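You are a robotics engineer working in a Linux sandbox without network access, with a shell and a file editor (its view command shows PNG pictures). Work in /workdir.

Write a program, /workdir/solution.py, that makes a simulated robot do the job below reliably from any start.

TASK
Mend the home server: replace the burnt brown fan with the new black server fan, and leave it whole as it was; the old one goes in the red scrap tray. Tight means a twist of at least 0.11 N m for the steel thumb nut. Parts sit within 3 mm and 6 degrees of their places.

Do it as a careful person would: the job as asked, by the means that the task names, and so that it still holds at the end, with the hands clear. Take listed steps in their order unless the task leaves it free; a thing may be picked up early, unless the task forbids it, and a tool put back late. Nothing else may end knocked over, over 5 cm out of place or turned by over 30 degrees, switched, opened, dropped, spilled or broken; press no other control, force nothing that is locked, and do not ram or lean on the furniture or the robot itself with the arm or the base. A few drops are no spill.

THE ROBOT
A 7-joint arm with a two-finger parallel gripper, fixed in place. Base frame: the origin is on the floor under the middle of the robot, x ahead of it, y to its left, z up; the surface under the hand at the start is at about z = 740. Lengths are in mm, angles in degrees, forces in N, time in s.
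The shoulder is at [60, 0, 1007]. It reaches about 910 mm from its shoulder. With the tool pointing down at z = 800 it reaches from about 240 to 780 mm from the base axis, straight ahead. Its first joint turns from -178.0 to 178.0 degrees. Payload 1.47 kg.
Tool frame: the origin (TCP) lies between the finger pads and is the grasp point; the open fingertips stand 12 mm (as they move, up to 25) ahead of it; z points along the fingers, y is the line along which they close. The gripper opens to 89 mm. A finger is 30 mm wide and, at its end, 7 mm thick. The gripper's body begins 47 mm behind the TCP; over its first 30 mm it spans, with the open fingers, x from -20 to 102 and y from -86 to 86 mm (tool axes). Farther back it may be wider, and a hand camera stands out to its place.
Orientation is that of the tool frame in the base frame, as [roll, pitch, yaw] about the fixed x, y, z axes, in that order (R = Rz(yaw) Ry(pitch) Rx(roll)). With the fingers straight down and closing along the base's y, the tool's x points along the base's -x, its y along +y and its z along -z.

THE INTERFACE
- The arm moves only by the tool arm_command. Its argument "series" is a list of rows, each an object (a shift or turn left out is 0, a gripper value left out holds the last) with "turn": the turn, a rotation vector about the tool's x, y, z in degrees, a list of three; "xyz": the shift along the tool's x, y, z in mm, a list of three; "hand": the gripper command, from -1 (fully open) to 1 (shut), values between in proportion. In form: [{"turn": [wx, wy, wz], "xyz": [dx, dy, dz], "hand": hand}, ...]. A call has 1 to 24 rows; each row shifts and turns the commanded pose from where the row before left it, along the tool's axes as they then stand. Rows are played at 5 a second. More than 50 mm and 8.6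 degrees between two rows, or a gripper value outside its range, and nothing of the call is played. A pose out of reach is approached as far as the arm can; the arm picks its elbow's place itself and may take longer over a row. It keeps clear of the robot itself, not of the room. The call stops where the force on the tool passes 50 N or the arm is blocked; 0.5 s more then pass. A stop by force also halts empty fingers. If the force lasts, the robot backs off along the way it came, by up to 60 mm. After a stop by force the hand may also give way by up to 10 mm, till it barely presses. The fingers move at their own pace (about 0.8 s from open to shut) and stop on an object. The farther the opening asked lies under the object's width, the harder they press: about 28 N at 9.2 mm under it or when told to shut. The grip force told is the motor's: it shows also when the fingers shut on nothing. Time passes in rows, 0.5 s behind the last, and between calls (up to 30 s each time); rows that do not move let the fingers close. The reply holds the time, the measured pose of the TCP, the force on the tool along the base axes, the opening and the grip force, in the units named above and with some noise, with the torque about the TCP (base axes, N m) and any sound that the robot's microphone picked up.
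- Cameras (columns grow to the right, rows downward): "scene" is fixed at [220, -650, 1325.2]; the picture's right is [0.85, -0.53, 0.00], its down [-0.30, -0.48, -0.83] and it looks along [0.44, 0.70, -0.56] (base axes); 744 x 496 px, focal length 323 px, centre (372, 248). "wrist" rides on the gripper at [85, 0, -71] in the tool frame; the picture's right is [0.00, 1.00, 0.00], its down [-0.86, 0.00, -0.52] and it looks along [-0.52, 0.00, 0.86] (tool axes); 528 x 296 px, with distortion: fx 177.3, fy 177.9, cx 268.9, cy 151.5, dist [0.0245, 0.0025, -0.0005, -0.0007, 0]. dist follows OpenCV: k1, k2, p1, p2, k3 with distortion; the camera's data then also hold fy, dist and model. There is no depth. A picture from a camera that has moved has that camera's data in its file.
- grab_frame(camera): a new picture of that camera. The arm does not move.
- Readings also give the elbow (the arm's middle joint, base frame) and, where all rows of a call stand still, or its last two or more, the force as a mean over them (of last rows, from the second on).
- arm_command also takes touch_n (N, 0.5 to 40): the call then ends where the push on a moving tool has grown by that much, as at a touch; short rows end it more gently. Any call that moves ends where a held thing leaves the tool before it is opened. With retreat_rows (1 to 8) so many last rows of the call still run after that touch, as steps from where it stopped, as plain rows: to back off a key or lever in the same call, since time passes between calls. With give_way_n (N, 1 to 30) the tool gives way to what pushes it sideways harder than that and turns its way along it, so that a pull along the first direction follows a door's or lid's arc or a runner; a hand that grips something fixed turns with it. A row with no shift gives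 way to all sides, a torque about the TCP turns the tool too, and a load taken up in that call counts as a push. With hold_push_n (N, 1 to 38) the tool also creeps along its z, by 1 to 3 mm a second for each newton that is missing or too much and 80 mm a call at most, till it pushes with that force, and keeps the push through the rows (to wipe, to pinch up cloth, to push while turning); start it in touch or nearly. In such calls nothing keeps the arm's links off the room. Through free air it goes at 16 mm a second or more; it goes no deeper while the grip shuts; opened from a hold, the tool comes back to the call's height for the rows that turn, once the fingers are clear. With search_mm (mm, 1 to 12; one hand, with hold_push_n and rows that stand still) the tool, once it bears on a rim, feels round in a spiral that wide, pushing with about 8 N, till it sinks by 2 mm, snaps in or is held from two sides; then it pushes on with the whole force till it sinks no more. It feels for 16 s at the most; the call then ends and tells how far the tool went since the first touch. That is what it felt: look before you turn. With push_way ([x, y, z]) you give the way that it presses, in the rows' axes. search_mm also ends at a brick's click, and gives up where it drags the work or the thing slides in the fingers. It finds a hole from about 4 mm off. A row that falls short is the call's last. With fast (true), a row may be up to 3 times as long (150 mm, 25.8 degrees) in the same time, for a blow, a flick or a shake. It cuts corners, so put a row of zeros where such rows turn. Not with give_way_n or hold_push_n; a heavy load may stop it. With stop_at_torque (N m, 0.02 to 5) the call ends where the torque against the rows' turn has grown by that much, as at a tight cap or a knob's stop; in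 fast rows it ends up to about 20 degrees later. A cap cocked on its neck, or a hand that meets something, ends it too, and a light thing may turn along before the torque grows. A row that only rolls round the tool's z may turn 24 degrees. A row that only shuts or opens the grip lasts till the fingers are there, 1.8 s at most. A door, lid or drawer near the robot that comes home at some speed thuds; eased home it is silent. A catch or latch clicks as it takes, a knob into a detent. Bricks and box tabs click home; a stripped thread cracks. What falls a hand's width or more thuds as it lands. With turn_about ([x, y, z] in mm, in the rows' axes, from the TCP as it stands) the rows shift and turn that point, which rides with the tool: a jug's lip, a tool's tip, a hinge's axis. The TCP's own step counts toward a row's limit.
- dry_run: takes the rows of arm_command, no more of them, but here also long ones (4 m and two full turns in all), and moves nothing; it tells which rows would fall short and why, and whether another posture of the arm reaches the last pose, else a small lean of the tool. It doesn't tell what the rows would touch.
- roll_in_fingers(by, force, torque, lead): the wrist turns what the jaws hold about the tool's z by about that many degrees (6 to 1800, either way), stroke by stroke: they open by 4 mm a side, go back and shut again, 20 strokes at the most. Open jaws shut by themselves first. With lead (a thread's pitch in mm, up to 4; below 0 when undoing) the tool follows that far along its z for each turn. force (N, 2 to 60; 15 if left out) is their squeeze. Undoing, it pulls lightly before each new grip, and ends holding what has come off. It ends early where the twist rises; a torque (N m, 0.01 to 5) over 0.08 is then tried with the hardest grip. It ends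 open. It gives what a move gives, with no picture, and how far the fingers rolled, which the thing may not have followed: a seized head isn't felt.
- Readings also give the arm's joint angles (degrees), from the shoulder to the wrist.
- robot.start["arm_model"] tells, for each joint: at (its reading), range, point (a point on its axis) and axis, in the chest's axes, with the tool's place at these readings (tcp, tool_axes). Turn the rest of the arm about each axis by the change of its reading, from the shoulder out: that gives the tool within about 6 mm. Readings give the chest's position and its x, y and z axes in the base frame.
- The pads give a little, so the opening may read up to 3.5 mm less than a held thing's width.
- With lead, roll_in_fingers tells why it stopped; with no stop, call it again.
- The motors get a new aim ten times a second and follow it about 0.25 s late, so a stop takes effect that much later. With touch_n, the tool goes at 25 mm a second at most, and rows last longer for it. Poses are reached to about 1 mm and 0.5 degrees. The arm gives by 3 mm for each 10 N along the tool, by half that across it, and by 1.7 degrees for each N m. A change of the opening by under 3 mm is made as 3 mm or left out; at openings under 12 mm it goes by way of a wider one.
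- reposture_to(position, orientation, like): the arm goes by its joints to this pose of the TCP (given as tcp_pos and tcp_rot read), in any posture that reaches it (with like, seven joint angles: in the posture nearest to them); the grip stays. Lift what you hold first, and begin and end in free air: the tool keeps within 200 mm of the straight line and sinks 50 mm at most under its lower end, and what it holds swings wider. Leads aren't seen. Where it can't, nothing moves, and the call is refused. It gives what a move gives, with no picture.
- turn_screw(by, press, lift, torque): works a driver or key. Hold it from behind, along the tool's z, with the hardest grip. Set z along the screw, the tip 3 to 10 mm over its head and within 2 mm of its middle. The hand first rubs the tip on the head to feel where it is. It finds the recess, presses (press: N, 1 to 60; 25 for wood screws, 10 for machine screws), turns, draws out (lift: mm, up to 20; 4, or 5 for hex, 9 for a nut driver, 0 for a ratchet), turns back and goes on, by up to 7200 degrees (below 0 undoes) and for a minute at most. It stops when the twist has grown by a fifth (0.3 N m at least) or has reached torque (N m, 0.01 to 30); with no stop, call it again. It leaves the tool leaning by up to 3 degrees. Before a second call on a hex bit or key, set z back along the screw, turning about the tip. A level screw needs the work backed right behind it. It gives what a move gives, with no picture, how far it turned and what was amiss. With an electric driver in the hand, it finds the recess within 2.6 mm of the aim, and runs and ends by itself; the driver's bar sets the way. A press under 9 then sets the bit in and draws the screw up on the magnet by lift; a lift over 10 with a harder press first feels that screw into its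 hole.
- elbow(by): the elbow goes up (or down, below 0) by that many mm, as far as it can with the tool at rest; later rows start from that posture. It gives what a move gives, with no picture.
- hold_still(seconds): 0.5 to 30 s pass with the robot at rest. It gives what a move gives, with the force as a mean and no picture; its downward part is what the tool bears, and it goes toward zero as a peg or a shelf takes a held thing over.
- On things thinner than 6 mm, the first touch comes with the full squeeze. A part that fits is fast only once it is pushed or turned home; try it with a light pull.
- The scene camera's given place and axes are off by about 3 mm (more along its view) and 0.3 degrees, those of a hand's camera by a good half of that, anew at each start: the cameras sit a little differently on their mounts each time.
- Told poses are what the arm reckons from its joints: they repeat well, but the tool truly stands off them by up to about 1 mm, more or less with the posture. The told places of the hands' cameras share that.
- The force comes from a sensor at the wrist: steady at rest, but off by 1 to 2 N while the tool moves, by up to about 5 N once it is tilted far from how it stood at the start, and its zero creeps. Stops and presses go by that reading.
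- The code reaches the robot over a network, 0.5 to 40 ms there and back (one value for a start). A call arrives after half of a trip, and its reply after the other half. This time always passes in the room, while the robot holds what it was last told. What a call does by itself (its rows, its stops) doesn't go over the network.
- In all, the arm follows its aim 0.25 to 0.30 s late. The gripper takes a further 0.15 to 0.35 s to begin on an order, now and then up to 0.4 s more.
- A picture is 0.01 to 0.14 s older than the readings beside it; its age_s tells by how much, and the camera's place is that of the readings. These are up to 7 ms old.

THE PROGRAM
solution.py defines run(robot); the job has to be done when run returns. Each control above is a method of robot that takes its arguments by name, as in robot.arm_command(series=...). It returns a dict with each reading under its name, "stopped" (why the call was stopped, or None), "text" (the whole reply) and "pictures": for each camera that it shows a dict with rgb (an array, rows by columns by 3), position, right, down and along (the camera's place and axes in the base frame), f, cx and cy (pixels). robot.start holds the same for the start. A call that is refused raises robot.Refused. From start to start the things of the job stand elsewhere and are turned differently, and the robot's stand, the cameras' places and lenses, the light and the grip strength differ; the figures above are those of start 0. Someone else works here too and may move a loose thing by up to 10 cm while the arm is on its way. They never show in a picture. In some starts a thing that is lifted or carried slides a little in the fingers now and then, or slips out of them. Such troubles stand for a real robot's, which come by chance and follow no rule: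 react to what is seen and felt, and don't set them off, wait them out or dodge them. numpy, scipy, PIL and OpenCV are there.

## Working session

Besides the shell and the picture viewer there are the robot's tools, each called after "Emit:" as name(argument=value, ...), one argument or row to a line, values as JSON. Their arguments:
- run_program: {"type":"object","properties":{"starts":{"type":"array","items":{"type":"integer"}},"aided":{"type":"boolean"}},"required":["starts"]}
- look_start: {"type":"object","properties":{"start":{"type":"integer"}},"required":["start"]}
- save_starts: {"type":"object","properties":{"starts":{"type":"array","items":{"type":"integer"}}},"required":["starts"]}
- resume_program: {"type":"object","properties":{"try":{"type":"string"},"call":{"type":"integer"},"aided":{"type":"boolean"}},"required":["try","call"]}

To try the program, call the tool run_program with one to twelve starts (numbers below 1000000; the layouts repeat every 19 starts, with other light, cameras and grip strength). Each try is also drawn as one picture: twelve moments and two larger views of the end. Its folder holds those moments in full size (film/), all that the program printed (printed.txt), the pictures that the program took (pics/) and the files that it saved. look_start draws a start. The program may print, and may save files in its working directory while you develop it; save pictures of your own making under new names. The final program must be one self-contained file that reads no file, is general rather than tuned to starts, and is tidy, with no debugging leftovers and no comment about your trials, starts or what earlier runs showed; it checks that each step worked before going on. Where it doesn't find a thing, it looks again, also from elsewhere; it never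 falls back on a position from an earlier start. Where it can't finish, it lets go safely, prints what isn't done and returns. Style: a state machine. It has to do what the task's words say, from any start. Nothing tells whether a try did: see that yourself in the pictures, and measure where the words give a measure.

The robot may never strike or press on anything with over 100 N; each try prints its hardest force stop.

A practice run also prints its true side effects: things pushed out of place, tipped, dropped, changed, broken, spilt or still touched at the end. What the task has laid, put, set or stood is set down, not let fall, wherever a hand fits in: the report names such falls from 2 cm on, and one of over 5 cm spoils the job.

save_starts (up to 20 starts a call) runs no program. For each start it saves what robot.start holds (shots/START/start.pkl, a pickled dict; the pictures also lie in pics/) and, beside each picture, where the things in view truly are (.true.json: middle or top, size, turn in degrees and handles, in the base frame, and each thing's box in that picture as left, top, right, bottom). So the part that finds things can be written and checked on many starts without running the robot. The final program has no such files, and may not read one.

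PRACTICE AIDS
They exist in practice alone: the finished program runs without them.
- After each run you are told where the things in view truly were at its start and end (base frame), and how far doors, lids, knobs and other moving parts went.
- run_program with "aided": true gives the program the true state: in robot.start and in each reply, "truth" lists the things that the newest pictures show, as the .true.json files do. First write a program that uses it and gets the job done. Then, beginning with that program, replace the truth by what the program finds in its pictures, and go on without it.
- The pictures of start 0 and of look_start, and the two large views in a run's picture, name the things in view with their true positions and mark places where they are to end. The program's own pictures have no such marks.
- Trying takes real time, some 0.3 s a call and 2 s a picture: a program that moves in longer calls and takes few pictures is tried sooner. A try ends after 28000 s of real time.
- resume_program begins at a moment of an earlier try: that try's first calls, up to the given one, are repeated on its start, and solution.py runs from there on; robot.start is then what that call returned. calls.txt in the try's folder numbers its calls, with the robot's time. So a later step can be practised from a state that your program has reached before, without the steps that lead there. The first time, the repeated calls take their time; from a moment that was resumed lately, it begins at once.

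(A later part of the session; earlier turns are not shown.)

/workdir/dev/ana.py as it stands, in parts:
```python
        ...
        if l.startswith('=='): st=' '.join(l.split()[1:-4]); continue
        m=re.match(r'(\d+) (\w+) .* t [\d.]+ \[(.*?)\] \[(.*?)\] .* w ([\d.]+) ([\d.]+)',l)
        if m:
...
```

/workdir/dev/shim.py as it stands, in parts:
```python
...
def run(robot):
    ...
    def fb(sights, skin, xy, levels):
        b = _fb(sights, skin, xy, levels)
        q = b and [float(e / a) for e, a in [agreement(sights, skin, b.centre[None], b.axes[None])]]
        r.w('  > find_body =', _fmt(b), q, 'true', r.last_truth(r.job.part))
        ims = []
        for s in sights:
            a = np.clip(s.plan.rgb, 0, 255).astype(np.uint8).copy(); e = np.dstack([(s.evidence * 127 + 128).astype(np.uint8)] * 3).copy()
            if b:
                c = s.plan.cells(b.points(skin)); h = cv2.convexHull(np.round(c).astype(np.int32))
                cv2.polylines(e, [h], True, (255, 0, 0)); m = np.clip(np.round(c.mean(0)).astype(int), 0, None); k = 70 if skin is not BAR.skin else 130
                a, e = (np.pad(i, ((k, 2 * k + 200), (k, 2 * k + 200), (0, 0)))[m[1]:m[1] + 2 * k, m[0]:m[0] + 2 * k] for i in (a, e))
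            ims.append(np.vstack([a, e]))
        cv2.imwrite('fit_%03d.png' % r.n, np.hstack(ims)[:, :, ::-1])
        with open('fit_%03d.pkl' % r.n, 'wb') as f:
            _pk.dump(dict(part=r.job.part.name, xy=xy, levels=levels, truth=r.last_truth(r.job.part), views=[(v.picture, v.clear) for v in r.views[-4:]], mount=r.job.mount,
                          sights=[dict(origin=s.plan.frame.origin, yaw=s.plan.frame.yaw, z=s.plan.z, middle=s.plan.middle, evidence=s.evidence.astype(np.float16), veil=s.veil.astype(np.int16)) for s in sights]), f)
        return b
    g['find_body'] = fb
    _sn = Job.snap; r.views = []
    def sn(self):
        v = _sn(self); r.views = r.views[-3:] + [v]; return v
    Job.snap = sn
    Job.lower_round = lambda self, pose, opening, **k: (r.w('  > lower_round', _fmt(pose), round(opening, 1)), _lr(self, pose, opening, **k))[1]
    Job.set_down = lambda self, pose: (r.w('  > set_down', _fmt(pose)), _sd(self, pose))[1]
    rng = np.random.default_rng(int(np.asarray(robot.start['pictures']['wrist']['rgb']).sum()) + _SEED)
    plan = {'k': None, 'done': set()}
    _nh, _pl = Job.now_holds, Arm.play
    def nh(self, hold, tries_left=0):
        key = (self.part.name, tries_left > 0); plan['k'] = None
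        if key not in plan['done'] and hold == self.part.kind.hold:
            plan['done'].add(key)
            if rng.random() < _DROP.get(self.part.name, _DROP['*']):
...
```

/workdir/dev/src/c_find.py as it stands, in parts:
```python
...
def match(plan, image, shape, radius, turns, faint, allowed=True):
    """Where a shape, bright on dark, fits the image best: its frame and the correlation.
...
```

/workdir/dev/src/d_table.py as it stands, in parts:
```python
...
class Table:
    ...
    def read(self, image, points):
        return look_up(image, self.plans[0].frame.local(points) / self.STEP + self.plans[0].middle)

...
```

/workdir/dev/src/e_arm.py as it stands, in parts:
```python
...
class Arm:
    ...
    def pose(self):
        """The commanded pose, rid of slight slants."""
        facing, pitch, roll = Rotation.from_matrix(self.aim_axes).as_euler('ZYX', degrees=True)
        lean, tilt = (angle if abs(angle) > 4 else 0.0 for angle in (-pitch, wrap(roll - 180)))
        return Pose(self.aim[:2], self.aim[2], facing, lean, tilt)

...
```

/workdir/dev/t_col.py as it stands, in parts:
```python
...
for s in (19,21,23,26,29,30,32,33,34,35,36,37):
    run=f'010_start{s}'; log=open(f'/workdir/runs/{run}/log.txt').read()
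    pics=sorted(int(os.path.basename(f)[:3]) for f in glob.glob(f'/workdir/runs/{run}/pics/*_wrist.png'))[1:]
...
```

```bash
cd /workdir; cat > dev/rec.py <<'E'
"""rec.py RUN [from to] : recovery summary, or every line between two calls"""
import sys,re
L=open('/workdir/runs/'+sys.argv[1]+'/log.txt').read().split('\n'); n=0; st=''
for l in L:
    m=re.match(r'(\d+) ',l)
    if m: n=int(m[1])
    if len(sys.argv)>2:
        if int(sys.argv[2])<=n<=int(sys.argv[3]) and not l.startswith('    {'):
            l=re.sub(r' t [\d.]+ \[',' [',l); l=re.sub(r'; the commanded pose.*| \(the readings.*| J \[.*?\]| T [-\d.]+','',l); print(l[:230])
        continue
    if l.startswith('=='): st=l.split()[1]
    if l.startswith(('INJECT','PRINT','  > find_body','Traceback')) or st=='shift' and l.startswith(('  > lower','  > set_down')): print(n,st[:13],l.strip()[:230].replace('.0,',',').replace('.0]',']').replace('.0)',')'))
E
python dev/rec.py 011_start40 | head -12; python dev/rec.py 011_start40 194 208; echo; python dev/rec.py 011_start44 | head -40
```

```text
100 park INJECT left nut [389. 391. 860.] tilt 24
102 park PRINT park: the left nut slipped
180 park INJECT bar [365. 360. 860.] tilt 46
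182 park PRINT park: the bar slipped
194 search_nearby > find_body = B(384,380.9,754.3 tilt170 x[-0.7, 0.69, -0.17] z[0.14, -0.11, -0.98]) [0.5970346134371339] true [([382, 382, 754], -44, 170)]
194 shift > lower_round P(384,380.9,768.2,f-40.4,l0,t0) 44.5
200 shift > set_down P(389.3,373,766,f49.6,l0,t55)
201 shift PRINT shift: the arm was stopped on its way: stopped in row 4: the force on the tool passed its limit at 50 N (the readings are from after the stop); the commanded pose is now the measured one
207 park PRINT park: the hand met something on its way
211 park PRINT park: the arm was stopped on its way: stopped in row 4: the force on the tool passed its limit at 64 N (the readings are from after the stop); the commanded pose is now the measured one
217 park PRINT park: the hand met something on its way
222 park PRINT park: the hand met something on its way
194 PIC 
  > find_body = B(384.0,380.9,754.3 tilt170 x[-0.7, 0.69, -0.17] z[0.14, -0.11, -0.98]) [0.5970346134371339] true [([382.0, 382.0, 754.0], -44.0, 170)]
  > find_bar = F(388.3,387.9,-39.70)
  > spot = None
  > find_bar = F(381.4,379.6,-45.74)
  > spot = None
  > find_bar = F(375.3,383.3,-47.24)
  > spot = None
  > find_bar = F(383.1,393.7,-38.70)
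  > spot = None
== shift bar call 194 t 317.6
  > lower_round P(384.0,380.9,768.2,f-40.4,l0,t0) 44.5
195 arm_ 6  [383.6, 381.1, 795.2] [179.7, 0.0, -40.5] F [-0.2, 0.1, 0.1] w 44.5 0.0 e [-0.3, 0.2, 0.1] 
196 arm_ 7 {'touch_n': 6} [384.1, 381.2, 767.9] [179.8, 0.0, -40.6] F [0.1, 0.2, -0.5] w 44.5 0.0 e [0.1, 0.3, -0.2] 
197 arm_ 1  [383.1, 379.9, 768.1] [179.7, 0.0, -41.3] F [-2.9, -2.2, 1.5] w 14.0 28.1 e [-0.9, -1.0, -0.0] 
198 arm_ 7 {'touch_n': 10} [383.6, 381.3, 788.2] [179.8, 0.0, -40.6] F [-0.2, 0.2, -0.5] w 13.7 28.0 e [-0.3, 0.4, 0.1] 
199 arm_ 5  [383.7, 381.2, 860.7] [179.9, 0.0, -40.5] F [-0.1, 0.1, -0.5] w 13.7 27.6 e [-0.3, 0.3, 0.5] 
200 arm_ 19  [389.3, 373.2, 860.3] [-124.8, -0.3, 49.5] F [3.6, 0.5, 0.9] w 13.7 27.6 e [0.0, 0.2, 0.1] 
  > set_down P(389.3,373.0,766.0,f49.6,l0,t55)
201 arm_ 4  [387.5, 377.3, 796.8] [-126.0, -0.8, 49.3] F [0.9, 1.4, 2.4] w 13.7 28.0 e [-1.8, 4.2, 10.8] stops so far: 1, the hardest at 50 N / stopped in row 4: the force on the tool passed its limit at 50 N
PRINT shift: the arm was stopped on its way: stopped in row 4: the force on the tool passed its limit at 50 N
== recover bar call 201 t 343.2
202 arm_ 6  [388.8, 375.9, 861.1] [-125.4, -0.1, 49.3] F [3.5, 0.4, 0.9] w 13.7 28.1 e [1.3, -1.4, 0.9] stops so far: 1, the hardest at 50 N
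203 arm_ 2  [388.8, 375.9, 860.9] [-125.5, -0.1, 49.3] F [3.5, 0.3, 0.9] w 13.7 28.2 e [1.3, -1.4, 0.7] stops so far: 1, the hardest at 50 N
== park bar call 203 t 345.9
204 arm_ 2  [390.5, 372.1, 860.7] [-125.5, -0.1, 49.3] F [3.6, 0.3, 0.9] w 13.7 27.3 e [1.2, -0.9, 0.4] stops so far: 1, the hardest at 50 N
205 PIC blue fan bar [380, 378, 852] y41.0 t125
  > clear_parking = P(389.3,373.0,774.6,f49.4,l0,t54)
  > set_down P(389.3,373.0,766.0,f49.4,l0,t54)
206 arm_ 4  [390.1, 375.3, 795.0] [-128.6, -1.3, 48.8] F [-5.3, 0.0, 22.7] w 13.7 27.9 e [0.8, 2.3, 9.0] stops so far: 1, the hardest at 50 N
207 arm_ 4  [393.2, 368.5, 851.4] [-123.1, 1.0, 50.0] F [3.8, 0.1, 0.9] w 13.7 27.6 e [3.9, -4.4, -8.9] stops so far: 1, the hardest at 50 N
PRINT park: the hand met something on its way
== recover bar call 207 t 349.7
208 arm_ 2  [392.6, 368.5, 860.0] [-123.1, 0.1, 50.0] F [3.9, 0.4, 0.9] w 13.7 28.1 e [-0.6, 0.0, -0.2] stops so far: 1, the hardest at 50 N
== park bar call 208 t 350.7

100 park INJECT left nut [150. 635. 787.] tilt 0
102 park PRINT park: the left nut slipped
179 park INJECT bar [285. 536. 860.] tilt 0
181 park PRINT park: the bar slipped
192 search_nearby > find_body = B(262.3,508.9,748.2 tilt94 x[-0.71, 0.7, 0] z[0.7, 0.71, -0.06]) [0.48987994337313406] true [([261, 509, 747], -45, 94)]
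201 pull_fan INJECT burnt fan [363. 587. 823.] tilt 0
203 pull_fan PRINT pull_fan: the burnt fan slipped
215 search_server > find_body = B(367.5,586.6,763.5 tilt42 x[0.65, -0.44, 0.62] z[-0.31, 0.59, 0.75]) [0.583498877127242] true [([366, 590, 772], -44, 14)]
215 shift > lower_round P(367.5,586.6,786.4,f132.3,l0,t0) 55.4
222 shift PRINT shift: the burnt fan sticks
234 search_server > find_body = B(366.3,584.7,755.4 tilt40 x[-0.53, 0.56, -0.64] z[-0.49, 0.43, 0.76]) [0.42863955662311154] true [([363, 588, 765], -44, 0)]
234 shift > lower_round P(368,582.8,791,f132.4,l-22,t0) 46.9
242 scrap_fan PRINT scrap_fan: a pose is out of reach
279 fit_fan INJECT new fan [499. 516. 860.] tilt 26
281 fit_fan PRINT fit_fan: the new fan slipped
292 search_nearby > find_body = B(610.9,487.8,753.9 tilt86 x[-0.36, -0.93, 0.03] z[0.93, -0.36, 0.07]) [0.6490161727907937] true [([326, 624, 765], -44, 0), ([611, 487, 754], 71, 90), ([400, 551, 765], -44, 0)]
292 shift > lower_round P(612.3,492.1,771,f71.5,l22,t0) 59.1
298 shift > set_down P(546.3,365.4,776.2,f41.5,l0,t-55)
313 search_nearby > find_body = B(555.7,319.5,754.2 tilt91 x[0.87, 0.49, 0] z[0.49, -0.87, -0.02]) [0.753026064080112] true [([326, 624, 765], -44, 0), ([555, 320, 754], 31, 90), ([400, 551, 765], -44, 0)]
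313 shift > lower_round P(562.8,308.4,768.7,f122.8,l58,t0) 58.1
320 shift > set_down P(537.3,365.4,778.9,f17.8,l-22,t0)
355 search_nearby > find_body = B(261.1,509.8,747.1 tilt97 x[-0.71, 0.71, -0] z[0.7, 0.7, -0.12]) [0.5341251120608276] true [([261, 509, 747], -45, 94)]
367 search_nearby > find_body = B(261.7,509.1,746.6 tilt97 x[-0.71, 0.71, -0] z[0.7, 0.7, -0.12]) [0.545966427271729] true [([261, 509, 747], -45, 94)]
379 search_nearby > find_body = B(262.9,509,744.8 tilt101 x[-0.71, 0.71, -0] z[0.69, 0.7, -0.18]) [0.5273626553585565] true [([261, 509, 747], -45, 94)]
391 search_nearby > find_body = B(261.7,509.1,746.7 tilt98 x[-0.71, 0.7, -0] z[0.7, 0.7, -0.13]) [0.5503461282429564] true [([261, 509, 747], -45, 94)]
404 search_nearby > find_body = B(262,509.5,745.2 tilt101 x[-0.71, 0.71, -0] z[0.69, 0.69, -0.19]) [0.5260054718638709] true [([261, 509, 747], -45, 94)]
417 search_nearby > find_body = B(262.5,509,745.3 tilt100 x[-0.71, 0.71, -0] z[0.7, 0.7, -0.17]) [0.5305493321809358] true [([261, 509, 747], -45, 94)]
430 search_nearby > find_body = B(261.6,509.8,745.3 tilt100 x[0.71, -0.71, 0.01] z[0.7, 0.7, -0.18]) [0.5287322784068287] true [([261, 509, 747], -45, 94)]
442 search_nearby > find_body = B(262.4,509,745.5 tilt101 x[-0.71, 0.7, 0] z[0.69, 0.7, -0.18]) [0.5279923196005871] true [([261, 509, 747], -45, 94)]
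455 search_nearby > find_body = B(262.5,509.1,745.9 tilt102 x[-0.71, 0.71, -0.01] z[0.69, 0.69, -0.2]) [0.5312074616969015] true [([261, 509, 747], -45, 94)]
468 search_nearby > find_body = B(262.1,508.9,746.8 tilt97 x[-0.71, 0.7, -0] z[0.7, 0.7, -0.11]) [0.5601395657488806] true [([261, 509, 747], -45, 94)]
481 search_nearby > find_body = B(262.5,508.9,745.5 tilt101 x[-0.71, 0.7, -0] z[0.69, 0.7, -0.19]) [0.5206313027870832] true [([261, 509, 747], -45, 94)]
484 give_up PRINT Not done: the left nut is not in the server; the right nut is not in the server; the bar is not in the server
```

```bash
cd /workdir && ls dev dev/src runs | head -100 && wc -l dev/src/* && cat dev/build.sh dev/shim.py
```

```text
dev:
ana.py
base.py
build.sh
cal.pkl
cam.py
ed.py
geom.py
names.py
nutview.py
rec.py
sheet.py
shim.py
src
src_v1
t_arrow.py
t_cal.py
t_col.py
t_common.py
t_find.py
t_hm.py
t_plan.py
t_srv.py
t_tab.py

dev/src:
a_head.py
b_view.py
c_find.py
d_table.py
d_tumble.py
e_arm.py
f_job.py

runs:
002_start1
003_start9
004_start9
005_start9
006_start9
007_start13
007_start15
007_start17
007_start2
007_start4
007_start5
007_start6
007_start8
008_start1
008_start12
008_start3
008_start5
008_start6
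008_start8
009_start3
010_start19
010_start21
010_start23
010_start26
010_start29
010_start30
010_start32
010_start33
010_start34
010_start35
010_start36
010_start37
011_start40
011_start42
011_start44
011_start46
011_start48
011_start51
   97 dev/src/a_head.py
  130 dev/src/b_view.py
  166 dev/src/c_find.py
  121 dev/src/d_table.py
  136 dev/src/d_tumble.py
  199 dev/src/e_arm.py
  868 dev/src/f_job.py
 1717 total
#!/bin/sh
cd /workdir/dev
if [ "$1" = final ]; then cat src/*.py > ../solution.py; else cat src/*.py shim.py > ../solution.py; fi
python -m py_compile ../solution.py && wc -l ../solution.py


# ======== development logging (not part of the final program) ========
import pickle as _pk, traceback as _tb, time as _time
_SKIP = ('time_s', 'tcp_pos', 'tcp_rot', 'force', 'wrist_torque', 'grip_width', 'finger_force', 'joint angles', 'elbow',
         'chest position', 'chest axes', 'mean force', 'truth', "joints allow a turn about the tool's z of")
_DROP = {'*': 0.6}; _SEED = 0
class _Log:
    def __init__(s, r):
        s._r = r; s.start = r.start; s.Refused = r.Refused; s.n = 0; s.f = open('log.txt', 'w'); s.truth = {}; s.t = 0; s.recent = []; s.now = []
    def last_truth(s, part):
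        key = {'burnt fan': 'burnt', 'new fan': 'black', 'bar': 'blue fan bar'}.get(part.name, 'thumb nut')
        return [(t['centre'], t['yaw'], t['tilt']) for t in s.now if key in t['name'] and 'centre' in t]
    def w(s, *a):
        print(*a, file=s.f, flush=True)
    def __getattr__(s, name):
        def call(**kw):
            s.n += 1
            l = getattr(s._r, name)(**kw)
            if name == 'grab_frame':
                out = []; s.recent = s.recent[-3:] + [l.get('truth') or []]; s.now = list({(t['name'], tuple(t.get('centre', ()))): t for x in s.recent for t in x}.values())
                for t in l.get('truth') or []:
                    if 'centre' in t and 'leaf' not in t['name']:
                        v = (tuple(t['centre']), t['yaw'], t['tilt'])
                        if v not in s.truth.setdefault(t['name'], [])[-(3 if 'black' in t['name'] else 2 if 'nut' in t['name'] else 1):]:
                            s.truth[t['name']].append(v); out.append('%s %s y%s t%s' % (t['name'], [int(x) for x in v[0]], v[1], v[2]))
                s.w(s.n, 'PIC', ' ; '.join(out))
            else:
                s.t = l['time_s']
                extra = [x for x in l['text'].split('\n') if x.split(':')[0] not in _SKIP]
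                s.w(s.n, name[:4], len(kw.get('series', ())), {k: v for k, v in kw.items() if k not in ('series', 'position', 'like', 'orientation')} or '',
                    't', l['time_s'], l['tcp_pos'], l['tcp_rot'], 'F', l['force'], 'T', l['wrist_torque'][2], 'w', l['grip_width'], l['finger_force'],
                    'J', l['joint angles'][2::4], 'e', (np.array(l['tcp_pos']) - s.job.arm.aim).round(1).tolist(), ' / '.join(extra)[:260])
            return l
        return call
def _fmt(x):
    if isinstance(x, Frame): return 'F(%.1f,%.1f,%.2f)' % (*x.origin, x.yaw)
    if isinstance(x, Pose): return 'P(%.1f,%.1f,%.1f,f%.1f,l%.0f,t%.0f)' % (*x.point, x.z, x.facing, x.lean, x.tilt)
    if isinstance(x, Body): return 'B(%.1f,%.1f,%.1f tilt%.0f x%s z%s)' % (*x.centre, np.degrees(np.arccos(np.clip(x.axes[2, 2], -1, 1))), x.axes[:, 0].round(2).tolist(), x.axes[:, 2].round(2).tolist())
    if isinstance(x, np.ndarray): return str(x.round(2).tolist())
    if isinstance(x, (tuple, list)): return '(' + ','.join(map(_fmt, x)) + ')'
    if isinstance(x, float): return '%.2f' % x
    if isinstance(x, Part): return x.name
    return getattr(x, '__name__', None) or (str(x) if isinstance(x, (int, str, bool, type(None))) else type(x).__name__)
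def run(robot):
    r = _Log(robot); g = globals()
    def traced(f, name):
        def t(*a, **k):
            try:
                v = f(*a, **k)
            except Exception as e:
                r.w('  !', name, type(e).__name__, e); raise
            r.w('  >', name, '=', _fmt(v)); return v
        t.__name__ = name
        return t
    def state(f, name):
        def t(self):
            r.w('== %s %s call %d t %s' % (name, self.part and self.part.name, r.n, r.t))
            if name not in ('choose',):
                d = {k: v for k, v in self.__dict__.items() if k in ('mount', 'table_z', 'server', 'tray', 'air')}
                r.w('   ', {k: _fmt(v) for k, v in d.items() if k != 'mount' or name == 'undo_nut'})
            return f(self)
        t.__name__ = name
        return t
    for n in ('find_nut', 'find_fan', 'find_bar', 'find_tray', 'find_clamped_bars', 'calibrate'): g[n] = traced(g[n], n)
    Likeness.best = traced(Likeness.best, 'like')
    for n in ('offset_in_hand', 'clear_parking', 'grasp_for', 'tray_pose', 'touch_top', 'comes_free', 'spot'):
        if hasattr(Job, n): setattr(Job, n, traced(getattr(Job, n), n))
    for n in ('find_server', 'calibrate', 'recover', 'park', 'fetch', 'undo_nut', 'lift_bar', 'pull_fan', 'scrap_fan', 'fit_fan', 'fit_bar', 'fit_nut', 'tighten_nut', 'inspect', 'give_up', 'memorise', 'search_nearby', 'search_server', 'search_table', 'shift'):
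        setattr(Job, n, state(getattr(Job, n), n))
    _fb, _lr, _sd = find_body, Job.lower_round, Job.set_down
    def fb(sights, skin, xy, levels):
        b = _fb(sights, skin, xy, levels)
        q = b and [float(e / a) for e, a in [agreement(sights, skin, b.centre[None], b.axes[None])]]
        r.w('  > find_body =', _fmt(b), q, 'true', r.last_truth(r.job.part))
        ims = []
        for s in sights:
            a = np.clip(s.plan.rgb, 0, 255).astype(np.uint8).copy(); e = np.dstack([(s.evidence * 127 + 128).astype(np.uint8)] * 3).copy()
            if b:
                c = s.plan.cells(b.points(skin)); h = cv2.convexHull(np.round(c).astype(np.int32))
                cv2.polylines(e, [h], True, (255, 0, 0)); m = np.clip(np.round(c.mean(0)).astype(int), 0, None); k = 70 if skin is not BAR.skin else 130
                a, e = (np.pad(i, ((k, 2 * k + 200), (k, 2 * k + 200), (0, 0)))[m[1]:m[1] + 2 * k, m[0]:m[0] + 2 * k] for i in (a, e))
            ims.append(np.vstack([a, e]))
        cv2.imwrite('fit_%03d.png' % r.n, np.hstack(ims)[:, :, ::-1])
        with open('fit_%03d.pkl' % r.n, 'wb') as f:
            _pk.dump(dict(part=r.job.part.name, xy=xy, levels=levels, truth=r.last_truth(r.job.part), views=[(v.picture, v.clear) for v in r.views[-4:]], mount=r.job.mount,
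                          sights=[dict(origin=s.plan.frame.origin, yaw=s.plan.frame.yaw, z=s.plan.z, middle=s.plan.middle, evidence=s.evidence.astype(np.float16), veil=s.veil.astype(np.int16)) for s in sights]), f)
        return b
    g['find_body'] = fb
    _sn = Job.snap; r.views = []
    def sn(self):
        v = _sn(self); r.views = r.views[-3:] + [v]; return v
    Job.snap = sn
    Job.lower_round = lambda self, pose, opening, **k: (r.w('  > lower_round', _fmt(pose), round(opening, 1)), _lr(self, pose, opening, **k))[1]
    Job.set_down = lambda self, pose: (r.w('  > set_down', _fmt(pose)), _sd(self, pose))[1]
    rng = np.random.default_rng(int(np.asarray(robot.start['pictures']['wrist']['rgb']).sum()) + _SEED)
    plan = {'k': None, 'done': set()}
    _nh, _pl = Job.now_holds, Arm.play
    def nh(self, hold, tries_left=0):
        key = (self.part.name, tries_left > 0); plan['k'] = None
        if key not in plan['done'] and hold == self.part.kind.hold:
            plan['done'].add(key)
            if rng.random() < _DROP.get(self.part.name, _DROP['*']):
                plan['k'] = int(rng.integers(1, 26 if tries_left else 14))
        return _nh(self, hold, tries_left)
    def pl(self, way, opening=None, **limits):
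        if self.holding and plan['k'] is not None and not limits and opening is None:
            if plan['k'] > len(way):
                plan['k'] -= len(way)
            else:
                k, plan['k'] = plan['k'], None
                _pl(self, way[:k]); self.holding = False
                p, ax = self.aim, self.aim_axes; rows = [(p, ax)]; angle = 0
                if p[2] > r.job.z(110) and rng.random() < 0.75:
                    angle = rng.uniform(20, 52); d = self.bearing(p) + rng.uniform(-75, 75); axis = -at(towards(d + 90), 0)
                    if r.job.part.kind is BAR:
                        axis = ax[:, 0] * np.sign(axis @ ax[:, 0])
                    rows = [(p, Rotation.from_rotvec(axis * angle * i / 7, degrees=True).as_matrix() @ ax) for i in range(1, 8)]
                    _pl(self, rows)
                r.w('INJECT', r.job.part.name, p.round(), 'tilt', round(angle))
                _pl(self, rows[-1:], 70); _pl(self, rows[::-1] + [(p, ax)], 0)
                raise Dropped
        return _pl(self, way, opening, **limits)
    Job.now_holds, Arm.play = nh, pl
    _print = print
    def p(*a, **k):
        if 'file' in k: return _print(*a, **k)
        _print('[%d]' % r.n, *a); r.w('PRINT', *a)
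    g['print'] = p
    r.job = Job(r)
    try:
        r.job.run()
    except Exception:
        _print(_tb.format_exc()[-900:]); r.w(_tb.format_exc())
    _print('calls', r.n, 't', r.t)
```

```bash
cd /workdir && cat dev/src/a_head.py dev/src/b_view.py
```

```text
"""Replace the burnt fan of the home server: nuts off, bar off, fans swapped, bar on, nuts tight."""
from collections import Counter
from dataclasses import dataclass, field, replace
from itertools import product

import cv2
import numpy as np
from scipy.optimize import least_squares
from scipy.spatial.transform import Rotation

# The parts, in mm. Heights count from the table.
STUD_SPAN = 180.0
NUT_TOP = 60.5
NUT_HEIGHT = 13.0
NUT_WIDTH = 20.0
PITCH = 0.8
BAR_SEAT = 45.0
BAR_SIZE = (204.0, 14.0)
BAR_PLATE = 3.0
HANDLE_SIZE = (60.0, 12.0)
HANDLE_TOP = 17.0
FAN_SIZE = (40.0, 28.0)
FAN_HEIGHT = 40.0
FAN_SEAT = 5.0
FAN_SLOTS = (-52.0, 0.0, 52.0)
ARROW_OFFSET = 12.4
CASE_SIZE = (264.0, 213.0)
CASE_OFFSET = 21.0
CASE_BLOCKS = (  # u, v, length, width, height
    (0, 21, 264, 213, 5), (-131, 21, 3, 213, 31), (131, 21, 3, 213, 31), (0, -84, 264, 3, 31), (0, 127, 264, 3, 31),
    (-60, -64, 100, 33, 20), (60, -64, 100, 33, 20), (0, 0, 152, 34, 19), (-90, 0, 11, 11, 61), (90, 0, 11, 11, 61),
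    (-77, 88, 37, 60, 26), (0, 89, 56, 49, 28), (102, 86, 49, 81, 26))
TRAY_SIZE = (120.0, 100.0)
TRAY_FLOOR = 4.0
TRAY_RIM = 28.0
TALL = 260.0

# The hand.
FULL_OPENING = 88.8
FINGER_TIP = 25.0
FINGER_WIDTH = 30.0
UP = np.array([0.0, 0.0, 1.0])


# ---------------------------------------------------------------- geometry

def wrap(angle, period=360.0):
    return (angle + period / 2) % period - period / 2


def heading(vector):
    return float(np.degrees(np.arctan2(vector[1], vector[0])))


def towards(angle):
    return np.array([np.cos(np.radians(angle)), np.sin(np.radians(angle))])


def at(point, z):
    return np.array([point[0], point[1], z], float)


def distance(a, b):
    return float(np.hypot(a[0] - b[0], a[1] - b[1]))


def pointing_down(facing, lean=0.0, tilt=0.0):
    """Tool axes: camera side towards `facing`, fingertips swung that way by `lean` and sideways by `tilt` degrees."""
    return Rotation.from_euler('ZYX', (facing, -lean, 180 + tilt), degrees=True).as_matrix()


class Frame:
    """A place and a direction on the table; u runs along the direction, v to its left."""

    def __init__(self, origin, yaw=0.0):
        self.origin = np.array(origin[:2], float)
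        self.yaw = float(yaw)
        self.axes = np.array([towards(yaw), towards(yaw + 90)])

    def point(self, u, v=0.0):
        return self.origin + np.multiply.outer(u, self.axes[0]) + np.multiply.outer(v, self.axes[1])

    def local(self, points):
        return (np.asarray(points)[..., :2] - self.origin) @ self.axes.T

    def moved(self, u, v=0.0, turn=0.0):
        return Frame(self.point(u, v), self.yaw + turn)

    def corners(self, size):
        return self.point(np.array((-1, 1, 1, -1)) * size[0] / 2, np.array((-1, -1, 1, 1)) * size[1] / 2)

    def gap(self, points, size):
        """Distance of the points from a rectangle of this size round the origin."""
        outside = np.maximum(np.abs(self.local(points)) - np.divide(size, 2), 0)
        return np.linalg.norm(outside, axis=-1)


# ---------------------------------------------------------------- pictures

class View:
    """A picture and its camera; `mount` is the camera's turn and shift away from its told place."""

    def __init__(self, picture, mount=np.zeros(6)):
        self.picture = picture
        self.rgb = np.asarray(picture['rgb'])
        self.focal = np.array([picture['f'], picture.get('fy', picture['f'])], float)
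        self.centre = np.array([picture['cx'], picture['cy']], float)
        self.lens = np.array(picture.get('dist', np.zeros(5)), float)
        self.clear = np.ones(self.rgb.shape[:2], np.uint8)
        self.remount(mount)

    def remount(self, mount):
        told = np.array([self.picture['right'], self.picture['down'], self.picture['along']], float)
        self.axes = Rotation.from_rotvec(mount[:3], degrees=True).as_matrix() @ told
        self.position = np.asarray(self.picture['position'], float) + mount[3:] @ told

    def project(self, points):
        seen = (np.asarray(points, float) - self.position) @ self.axes.T
        depth = np.maximum(seen[..., 2], 1.0)
        x, y = seen[..., 0] / depth, seen[..., 1] / depth
        k1, k2, p1, p2, k3 = self.lens
        r = np.minimum(x * x + y * y, 9.0)
        gain = 1 + r * (k1 + r * (k2 + r * k3))
        bent = np.stack([x * gain + 2 * p1 * x * y + p2 * (r + 2 * x * x),
                         y * gain + 2 * p2 * x * y + p1 * (r + 2 * y * y)], -1)
        return np.clip(bent * self.focal + self.centre, -5000, 5000)

    def hide(self, corners):
        """Leaves out the part of the picture that a convex body covers."""
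        outline = cv2.convexHull(np.round(self.project(corners)).astype(np.int32))
        cv2.fillConvexPoly(self.clear, outline, 0)

    def hide_fingers(self, tcp, axes, opening):
        pad, tip = opening / 2, finger_tip(opening)
        for side in (-1, 1):
            finger = [(x, side * y, z) for x in (-17, 17)
                      for y, z in ((pad - 1, tip + 2), (pad + 10, tip + 2), (pad - 1, -20), (pad + 20, -20))]
            link = [(x, side * y, z) for x in (-20, 20)
                    for y, z in ((pad, tip - 38), (pad + 26, tip - 38), (min(pad, 20), -50), (pad + 52, -50))]
            self.hide(tcp + np.array(finger) @ axes.T)
            self.hide(tcp + np.array(link) @ axes.T)
        self.hide(tcp + np.array([(x, y, z) for x in (-20, 22) for y in (-86, 86) for z in (-44, -70)]) @ axes.T)


def finger_tip(opening):
    """How far the fingertips stand ahead of the TCP."""
    return float(np.interp(opening, (28, 45, 60, 89), (FINGER_TIP, 23.5, 21, 12)))


class Plan:
    """What a view shows of a level plane, as seen from straight above; columns run along u, rows along v."""

    def __init__(self, view, frame, z, half, step):
        self.frame, self.z, self.step, self.camera = frame, z, step, view.position
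        self.middle = np.round(np.broadcast_to(half, 2) / step).astype(int)
        self.u, self.v = np.meshgrid(*[np.arange(-n, n + 1) * step for n in self.middle])
        self.xy = frame.point(self.u, self.v)
        pixels = view.project(np.dstack([self.xy, np.full(self.u.shape, z)])).astype(np.float32)
        self.rgb = cv2.remap(view.rgb, pixels, None, cv2.INTER_CUBIC,
                             borderMode=cv2.BORDER_REPLICATE).astype(np.float32)
        self.seen = cv2.remap(view.clear, pixels, None, cv2.INTER_NEAREST) > 0
        self.grey = self.rgb.mean(axis=2)

    def point(self, column, row):
        return self.frame.point((column - self.middle[0]) * self.step, (row - self.middle[1]) * self.step)

    def cells(self, points):
        """Column and row at which points of any height show."""
        stretch = (self.camera[2] - self.z) / (self.camera[2] - points[..., 2:])
        return self.frame.local(self.camera + (points - self.camera) * stretch) / self.step + self.middle

    def read(self, image, points):
        """The image's values where a table of points shows."""
        return cv2.remap(image.astype(np.float32), self.cells(points).astype(np.float32), None, cv2.INTER_LINEAR)

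    def ring_mean(self, image, inner, outer):
        n = int(outer / self.step) + 1
        radius = np.hypot(*np.mgrid[-n:n + 1, -n:n + 1]) * self.step
        ring = np.clip(np.minimum(radius - inner, outer - radius) / self.step + 0.5, 0, 1)
        return cv2.filter2D(image.astype(np.float32), -1, (ring / ring.sum()).astype(np.float32))


def peak(score):
    """Column and row of the highest score, finer than a pixel, and that score."""
    row, column = np.unravel_index(np.argmax(score[1:-1, 1:-1]), np.subtract(score.shape, 2))
    near = score[row:row + 3, column:column + 3]
    shifts = [np.clip((a - c) / min(2 * (a - 2 * b + c), -1e-9), -0.5, 0.5) for a, b, c in (near[1], near[:, 1])]
    return column + 1 + shifts[0], row + 1 + shifts[1], float(near[1, 1])


def find_nut(view, guess, z, within):
    """The middle of a nut's top face near the guess: an even, colourless disc round a dark hole."""
    step = 0.4 if within < 25 else 0.8
    plan = Plan(view, Frame(guess), z, within + 15, step)
    face = plan.ring_mean(plan.grey, 4.2, 8.2)
    unevenness = np.sqrt(np.maximum(plan.ring_mean(plan.grey ** 2, 4.2, 8.2) - face ** 2, 0))
    hole = face - plan.ring_mean(plan.grey, -1, 3.0)
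    outline = np.sqrt(np.maximum(plan.ring_mean(plan.grey ** 2, 11.5, 14) + face ** 2
                                 - 2 * face * plan.ring_mean(plan.grey, 11.5, 14), 0))
    tint = plan.ring_mean(np.ptp(plan.rgb, axis=2), 4.2, 8.2)
    score = hole / (unevenness + 0.03 * face + 1)
    score *= (outline > 0.1 * face) & (tint < 0.33 * face) & (plan.ring_mean(plan.seen, -1, 7) > 0.99)
    score *= np.hypot(plan.u, plan.v) <= within
    column, row, best = peak(score)
    if best < 1.2:
        return None
    close = distance_map(plan, column, row) < 2.0
    column, row, _ = peak(cv2.GaussianBlur(hole, (0, 0), 0.8 / step) * close)
    return plan.point(column, row)


def distance_map(plan, column, row):
    return np.hypot(plan.u - (column - plan.middle[0]) * plan.step, plan.v - (row - plan.middle[1]) * plan.step)


def calibrate(sightings, bar, z):
    """Fits the hand camera's mount and the bar's frame to sightings (picture, side, pixel) of the two nuts."""
    def misfit(values):
        frame = bar.moved(*values[6:])
        errors = [View(picture, values[:6]).project(at(frame.point(side * STUD_SPAN / 2), z)) - pixel
                  for picture, side, pixel in sightings]
        return np.concatenate([np.ravel(errors) / 0.4, values[:3] / 0.3, values[3:6] / (2, 2, 4)])

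    fit = least_squares(misfit, np.zeros(9), loss='soft_l1', f_scale=2.0)
    return fit.x[:6], bar.moved(*fit.x[6:]), 0.4 * float(np.median(np.abs(fit.fun[:-6])))
```

```bash
cd /workdir && cat dev/src/c_find.py dev/src/d_table.py
```

```text
def blueness(rgb):
    red, green, blue = np.moveaxis(rgb, -1, 0)
    return np.clip((blue - np.maximum(red, 0.4 * red + 0.6 * green)) / (blue + 25) / 0.4 - 0.25, 0, 1)


def redness(rgb):
    red, green, blue = np.moveaxis(rgb, -1, 0)
    return np.clip((red - np.maximum(green, blue)) / (red + 15) / 0.25 - 0.8, 0, 1)


def brownness(rgb):
    red, green, blue = np.moveaxis(rgb, -1, 0)
    return np.clip((red - blue) / (red + blue + 15) / 0.05 - 1.5, 0, 1) * (red > green) * (redness(rgb) < 0.5)


def greyness(rgb):
    return np.clip(4 - np.ptp(rgb, axis=-1) / (rgb.mean(axis=-1) + 10) / 0.085, 0, 1)


def box(u, v, length, width):
    """Signed distance from a rectangle's outline, below zero inside."""
    return np.maximum(np.abs(u) - length / 2, np.abs(v) - width / 2)


def arrow_shape(u, v):
    across = np.abs(u - ARROW_OFFSET)
    shaft = box(across, v + 4.8, 4.2, 18.0)
    head = np.maximum(2.7 - v, 0.86 * across + 0.51 * (v - 13.4))
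    return np.minimum(shaft, head), box(u - 2, v, 36, 27) < 0


def bar_shape(u, v):
    hole = 3.25 - np.hypot(np.abs(u) - STUD_SPAN / 2, v)
    return np.maximum(box(u, v, *BAR_SIZE), hole), (box(u, v, *BAR_SIZE) < 9) & (np.abs(u) > 20)


def bar_hole_shape(u, v):
    return np.maximum(np.abs(v) - BAR_SIZE[1] / 2, 3.25 - np.hypot(u, v)), box(u, v, 14, 12) < 0


def clamped_bar_shape(u, v):
    return box(u, v, STUD_SPAN - NUT_WIDTH, BAR_SIZE[1] + 2), box(u, v, 290, 70) < 0


def tray_shape(u, v):
    return box(u, v, *TRAY_SIZE), box(u, v, *TRAY_SIZE) < 25


def match(plan, image, shape, radius, turns, faint, allowed=True):
    """Where a shape, bright on dark, fits the image best: its frame and the correlation.

    `shape` gives the signed distance from its outline and the part of the plane that counts;
    a contrast as low as `faint` is marked down."""
    n = int(radius / plan.step)
    grid = np.dstack(np.meshgrid(*[np.arange(-n, n + 1) * plan.step] * 2))
    seen = plan.seen.astype(np.float32)
    image = (image * seen).astype(np.float32)

    def total(values, weights):
        return cv2.filter2D(values, -1, weights.astype(np.float32), borderType=cv2.BORDER_CONSTANT)

    best, best_score = None, -1.0
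    for turn in turns:
        outline, counts = shape(*np.moveaxis(Frame((0, 0), turn).local(grid), -1, 0))
        weight = counts / counts.sum()
        drawn = np.clip(0.5 - outline / (2 * plan.step), 0, 1)
        share = np.maximum(total(seen, weight), 0.05)
        mean, drawn_mean = total(image, weight) / share, total(seen, weight * drawn) / share
        spread = np.maximum(total(image ** 2, weight) / share - mean ** 2, 0)
        full_spread = np.sum(weight * drawn ** 2) - np.sum(weight * drawn) ** 2
        drawn_spread = np.maximum(total(seen, weight * drawn ** 2) / share - drawn_mean ** 2, 0.6 * full_spread)
        joint = total(image, weight * drawn) / share - mean * drawn_mean
        score = joint / np.sqrt((spread + faint ** 2) * drawn_spread) * np.minimum(share / 0.6, 1) * allowed
        column, row, top = peak(score)
        if top > best_score:
            best, best_score = Frame(plan.point(column, row), plan.frame.yaw + turn), top
    return best, best_score


def find_shape(view, guess, z, within, turn_range, shape, radius, paint, faint, steps):
    """Matches a shape near a guessed frame, first roughly and then finely."""
    turn_step = min(np.degrees(2.5 * steps[0] / radius), 9.0)
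    for step in steps:
        plan = Plan(view, guess, z, within + radius, step)
        turns = np.arange(-(turn_range // turn_step), turn_range // turn_step + 1) * turn_step
        guess, score = match(plan, paint(plan.rgb), shape, radius, turns, faint, np.hypot(plan.u, plan.v) <= within)
        within, turn_range, turn_step = 3 * step, min(turn_range, turn_step), turn_step / 5
    return guess, score


def brightness(rgb):
    return rgb.mean(axis=2)


def find_fan(view, guess, z, within, turn_range=180):
    """A fan by the white arrow on its top; the arrow points along the frame's v."""
    frame, score = find_shape(view, guess, z, within, turn_range, arrow_shape, 26, brightness, 10, (1.0, 0.4))
    top = Plan(view, frame.moved(-4), z, (9, 10), 1.0).grey
    arrow = Plan(view, frame.moved(ARROW_OFFSET), z, (1, 8), 1.0).grey
    return frame if score > 0.68 and arrow.mean() > 2 * top.mean() else None


def find_bar(view, guess, z, within, turn_range=90):
    frame, score = find_shape(view, guess, z, within, turn_range, bar_shape, 114, blueness, 0.1, (2.0, 0.7))
    return frame if score > 0.7 else None


def find_tray(view, guess, z, within):
    frame, score = find_shape(view, guess, z, within, 90, tray_shape, 115, redness, 0.1, (5.0, 2.5))
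    return frame if score > 0.7 else None


def find_clamped_bars(view, around, z, within, count):
    """The likeliest places of a blue bar between two nuts, best first, each with its score."""
    plan = Plan(view, Frame(around), z, within + 150, 5.0)
    allowed = np.hypot(plan.u, plan.v) <= within
    found = []
    for _ in range(count):
        rough, score = match(plan, blueness(plan.rgb), clamped_bar_shape, 150, range(-90, 90, 6), 0.05, allowed)
        if score < 0.45:
            break
        allowed &= rough.gap(plan.xy, (0, 0)) > 100
        found.append(find_shape(view, rough, z, 12, 6, clamped_bar_shape, 150, blueness, 0.05, (2.0,)))
    return sorted(found, key=lambda entry: -entry[1])


def texture(plan):
    """The fine pattern of a plan, free of its lighting."""
    fine, broad = (cv2.GaussianBlur(plan.grey, (0, 0), width / plan.step) for width in (1.2 * plan.step, 8))
    return (fine - broad) / (broad + 20) * cv2.erode(plan.seen.astype(np.uint8), np.ones((9, 9)))


class Likeness:
    """The server's looks from one pose of the hand, by which it is found again as its parts come and go."""

    def __init__(self, view, frame, z):
        self.z = z
        self.patterns = {}
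        for step in (2.5, 1.0):
            plan = Plan(view, frame, z, (135, 130), step)
            lasting = (box(plan.u, plan.v - CASE_OFFSET, *CASE_SIZE) < -4) & (np.abs(plan.v) > 24)
            self.patterns[step] = (texture(plan) * lasting).astype(np.float32)

    def best(self, view, guess, step, within, turns):
        pattern = self.patterns[step]
        found = []
        for turn in turns:
            plan = Plan(view, guess.moved(0, 0, turn), self.z, np.add((135, 130), within), step)
            image = texture(plan).astype(np.float32)
            energy = cv2.matchTemplate(image ** 2, (pattern != 0).astype(np.float32), cv2.TM_CCORR)
            score = cv2.matchTemplate(image, pattern, cv2.TM_CCORR) / np.sqrt((energy + 1) * np.sum(pattern ** 2))
            column, row, top = peak(score)
            found.append((top, plan.point(column + pattern.shape[1] // 2, row + pattern.shape[0] // 2)))
        scores = np.array([top for top, _ in found])
        index, _, top = peak(np.tile(np.pad(scores, 1, 'reflect'), (3, 1)))
        return Frame(found[int(scores.argmax())][1], guess.yaw + np.interp(index - 1, range(len(turns)), turns)), top

    def find(self, view, guess):
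        """The bar's frame as the view shows it, or None."""
        frame, score = self.best(view, guess, 1.0, 6, np.arange(-1.5, 1.6, 0.5))
        if score < 0.7:
            rough, _ = self.best(view, guess, 2.5, 130, np.arange(-40, 41, 2.5))
            frame, score = self.best(view, rough, 1.0, 8, np.arange(-2.5, 2.6, 0.5))
        return frame if score > 0.3 else None


# ---------------------------------------------------------------- the table

def case_gap(server, points):
    return server.moved(0, CASE_OFFSET).gap(points, CASE_SIZE)


def commonest(colours):
    """The colour that most of the samples share, whatever their shade."""
    colours = colours[::len(colours) // 1000 + 1] + 1
    hues = colours / colours.sum(axis=1, keepdims=True)
    alike = np.linalg.norm(hues[:, None] - hues, axis=2) < 0.02
    return np.median(colours[alike[alike.sum(axis=1).argmax()]], axis=0)


def opened(mask, size):
    return cv2.morphologyEx(mask.astype(np.uint8), cv2.MORPH_OPEN,
                            cv2.getStructuringElement(cv2.MORPH_ELLIPSE, (size, size)))


class Table:
    """A map of the table round the server: where it is bare, and where something tall stands on it."""
    STEP = 3.0

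    def __init__(self, views, server, z):
        self.z, self.server, self.views = z, server, views
        self.plans = [Plan(view, Frame(server.origin), z, 600, self.STEP) for view in views]
        self.xy = self.plans[0].xy
        gap = case_gap(server, self.xy)
        beside = (gap > 30) & (gap < 110) & (np.abs(server.local(self.xy)[..., 1]) < 90)
        self.colour = commonest(np.concatenate([plan.rgb[beside & plan.seen & (redness(plan.rgb) < 0.2)]
                                                for plan in self.plans]))
        bare = np.any([self.shows_bare(plan) for plan in self.plans], axis=0) & (gap > 3)
        _, labels, stats, _ = cv2.connectedComponentsWithStats(opened(bare, 3))
        self.bare = (labels > 0) & (stats[labels, cv2.CC_STAT_AREA] * self.STEP ** 2 > 8000)
        top = np.zeros(self.bare.shape, np.uint8)
        cv2.fillConvexPoly(top, cv2.convexHull(cv2.findNonZero(self.bare.astype(np.uint8))), 1)
        self.top = top > 0
        red = np.any([redness(plan.rgb) > 0.5 for plan in self.plans], axis=0)
        self.tall = opened(self.top & ~self.bare & ~red & (gap > 25), 25) > 0

    def shows_bare(self, plan):
        smooth = cv2.GaussianBlur(plan.rgb, (0, 0), 1.0) + 1
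        light = smooth.sum(axis=2)
        hue = self.colour / self.colour.sum()
        tolerance = np.clip(0.45 * np.linalg.norm(hue - 1 / 3), 0.02, 0.045)
        same = np.linalg.norm(smooth / light[..., None] - hue, axis=2) < tolerance
        return plan.seen & same & (light > 0.4 * self.colour.sum())

    def darkness(self, rgb):
        return np.clip((0.55 - brightness(rgb) / self.colour.mean()) / 0.15, 0, 1)

    def room(self, free):
        return cv2.distanceTransform(free.astype(np.uint8), cv2.DIST_L2, 5) * self.STEP

    def read(self, image, points):
        return look_up(image, self.plans[0].frame.local(points) / self.STEP + self.plans[0].middle)

    def patches(self, paint, size):
        """Middles of the patches of some paint that lie on the table outside the server, likeliest first."""
        found = []
        where = self.top & ~self.tall & (case_gap(self.server, self.xy) > 5)
        for plan in self.plans:
            bare = self.shows_bare(plan)
            around = plan.ring_mean(bare | (redness(plan.rgb) > 0.5), size + 10, size + 25)
            score = plan.ring_mean(paint(plan.rgb) * (where & plan.seen & ~bare), -1, size / 2) * np.minimum(around, 0.6)
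            for _ in range(4):
                column, row, top = peak(score)
                if top > 0.1:
                    found.append((top, plan.point(column, row)))
                score[distance_map(plan, column, row) < size + 20] = 0
        places = []
        for _, point in sorted(found, key=lambda entry: -entry[0]):
            if all(distance(point, other) > 45 for other in places):
                places.append(point)
        return places


def look_up(image, cells):
    cells = np.clip(np.round(cells).astype(int), 0, np.subtract(image.shape[::-1], 1))
    return image[cells[..., 1], cells[..., 0]]


def hand_outline(opening):
    """Points on the outside of the fingers, the gripper, its camera and the wrist, in the tool's axes."""
    pad, tip = opening / 2, finger_tip(opening)
    half = [(x, y, tip - back) for x in np.linspace(-0.5, 0.5, 7) * FINGER_WIDTH for back in (0, 5, 10, 15, 21, 28, 38)
            for y in (pad, pad + np.interp(back, (0, 22, 38), (7, 10, 24)))]
    half += [(x, y, -47) for x in (-20, 20, 60, 102) for y in (0, 25, 50 if x > 20 else pad + 46)]
    half += [(*(radius * towards(angle)), z) for radius, z in ((50, -100), (50, -170), (125, -250))
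             for angle in range(0, 181, 30)]
    return np.concatenate([half, np.multiply(half, (1, -1, 1))])


class Relief:
    """The heights of all that is known to stand on the table; blocks are (frame, size, height)."""
    FINE = 2

    def __init__(self, table, blocks):
        self.z, self.step = table.z, table.STEP / self.FINE
        self.corner = table.xy[0, 0]
        self.heights = TALL * np.kron(table.tall, np.ones((self.FINE, self.FINE))).astype(np.float32)
        for frame, size, height in sorted(blocks, key=lambda block: block[2]):
            cells = (frame.corners(np.add(size, 1)) - self.corner) / self.step
            cv2.fillConvexPoly(self.heights, np.round(cells).astype(np.int32), float(height))

    def height(self, points):
        return look_up(self.heights, (points[..., :2] - self.corner) / self.step)

    def clearance(self, points):
        """How high the lowest of some points stays over what is under it."""
        return np.min(points[..., 2] - self.z - self.height(points), axis=-1)

    def veil(self, plan):
        """The level at which each line of sight of a plan meets something."""
        veil = np.zeros(plan.grey.shape, np.float32)
        for height in np.arange(3, 63, 3):
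            shrink = (plan.camera[2] - self.z - height) / (plan.camera[2] - plan.z)
            veil[self.height(plan.camera[:2] + (plan.xy - plan.camera[:2]) * shrink) >= height] = height
        return self.z + veil
```

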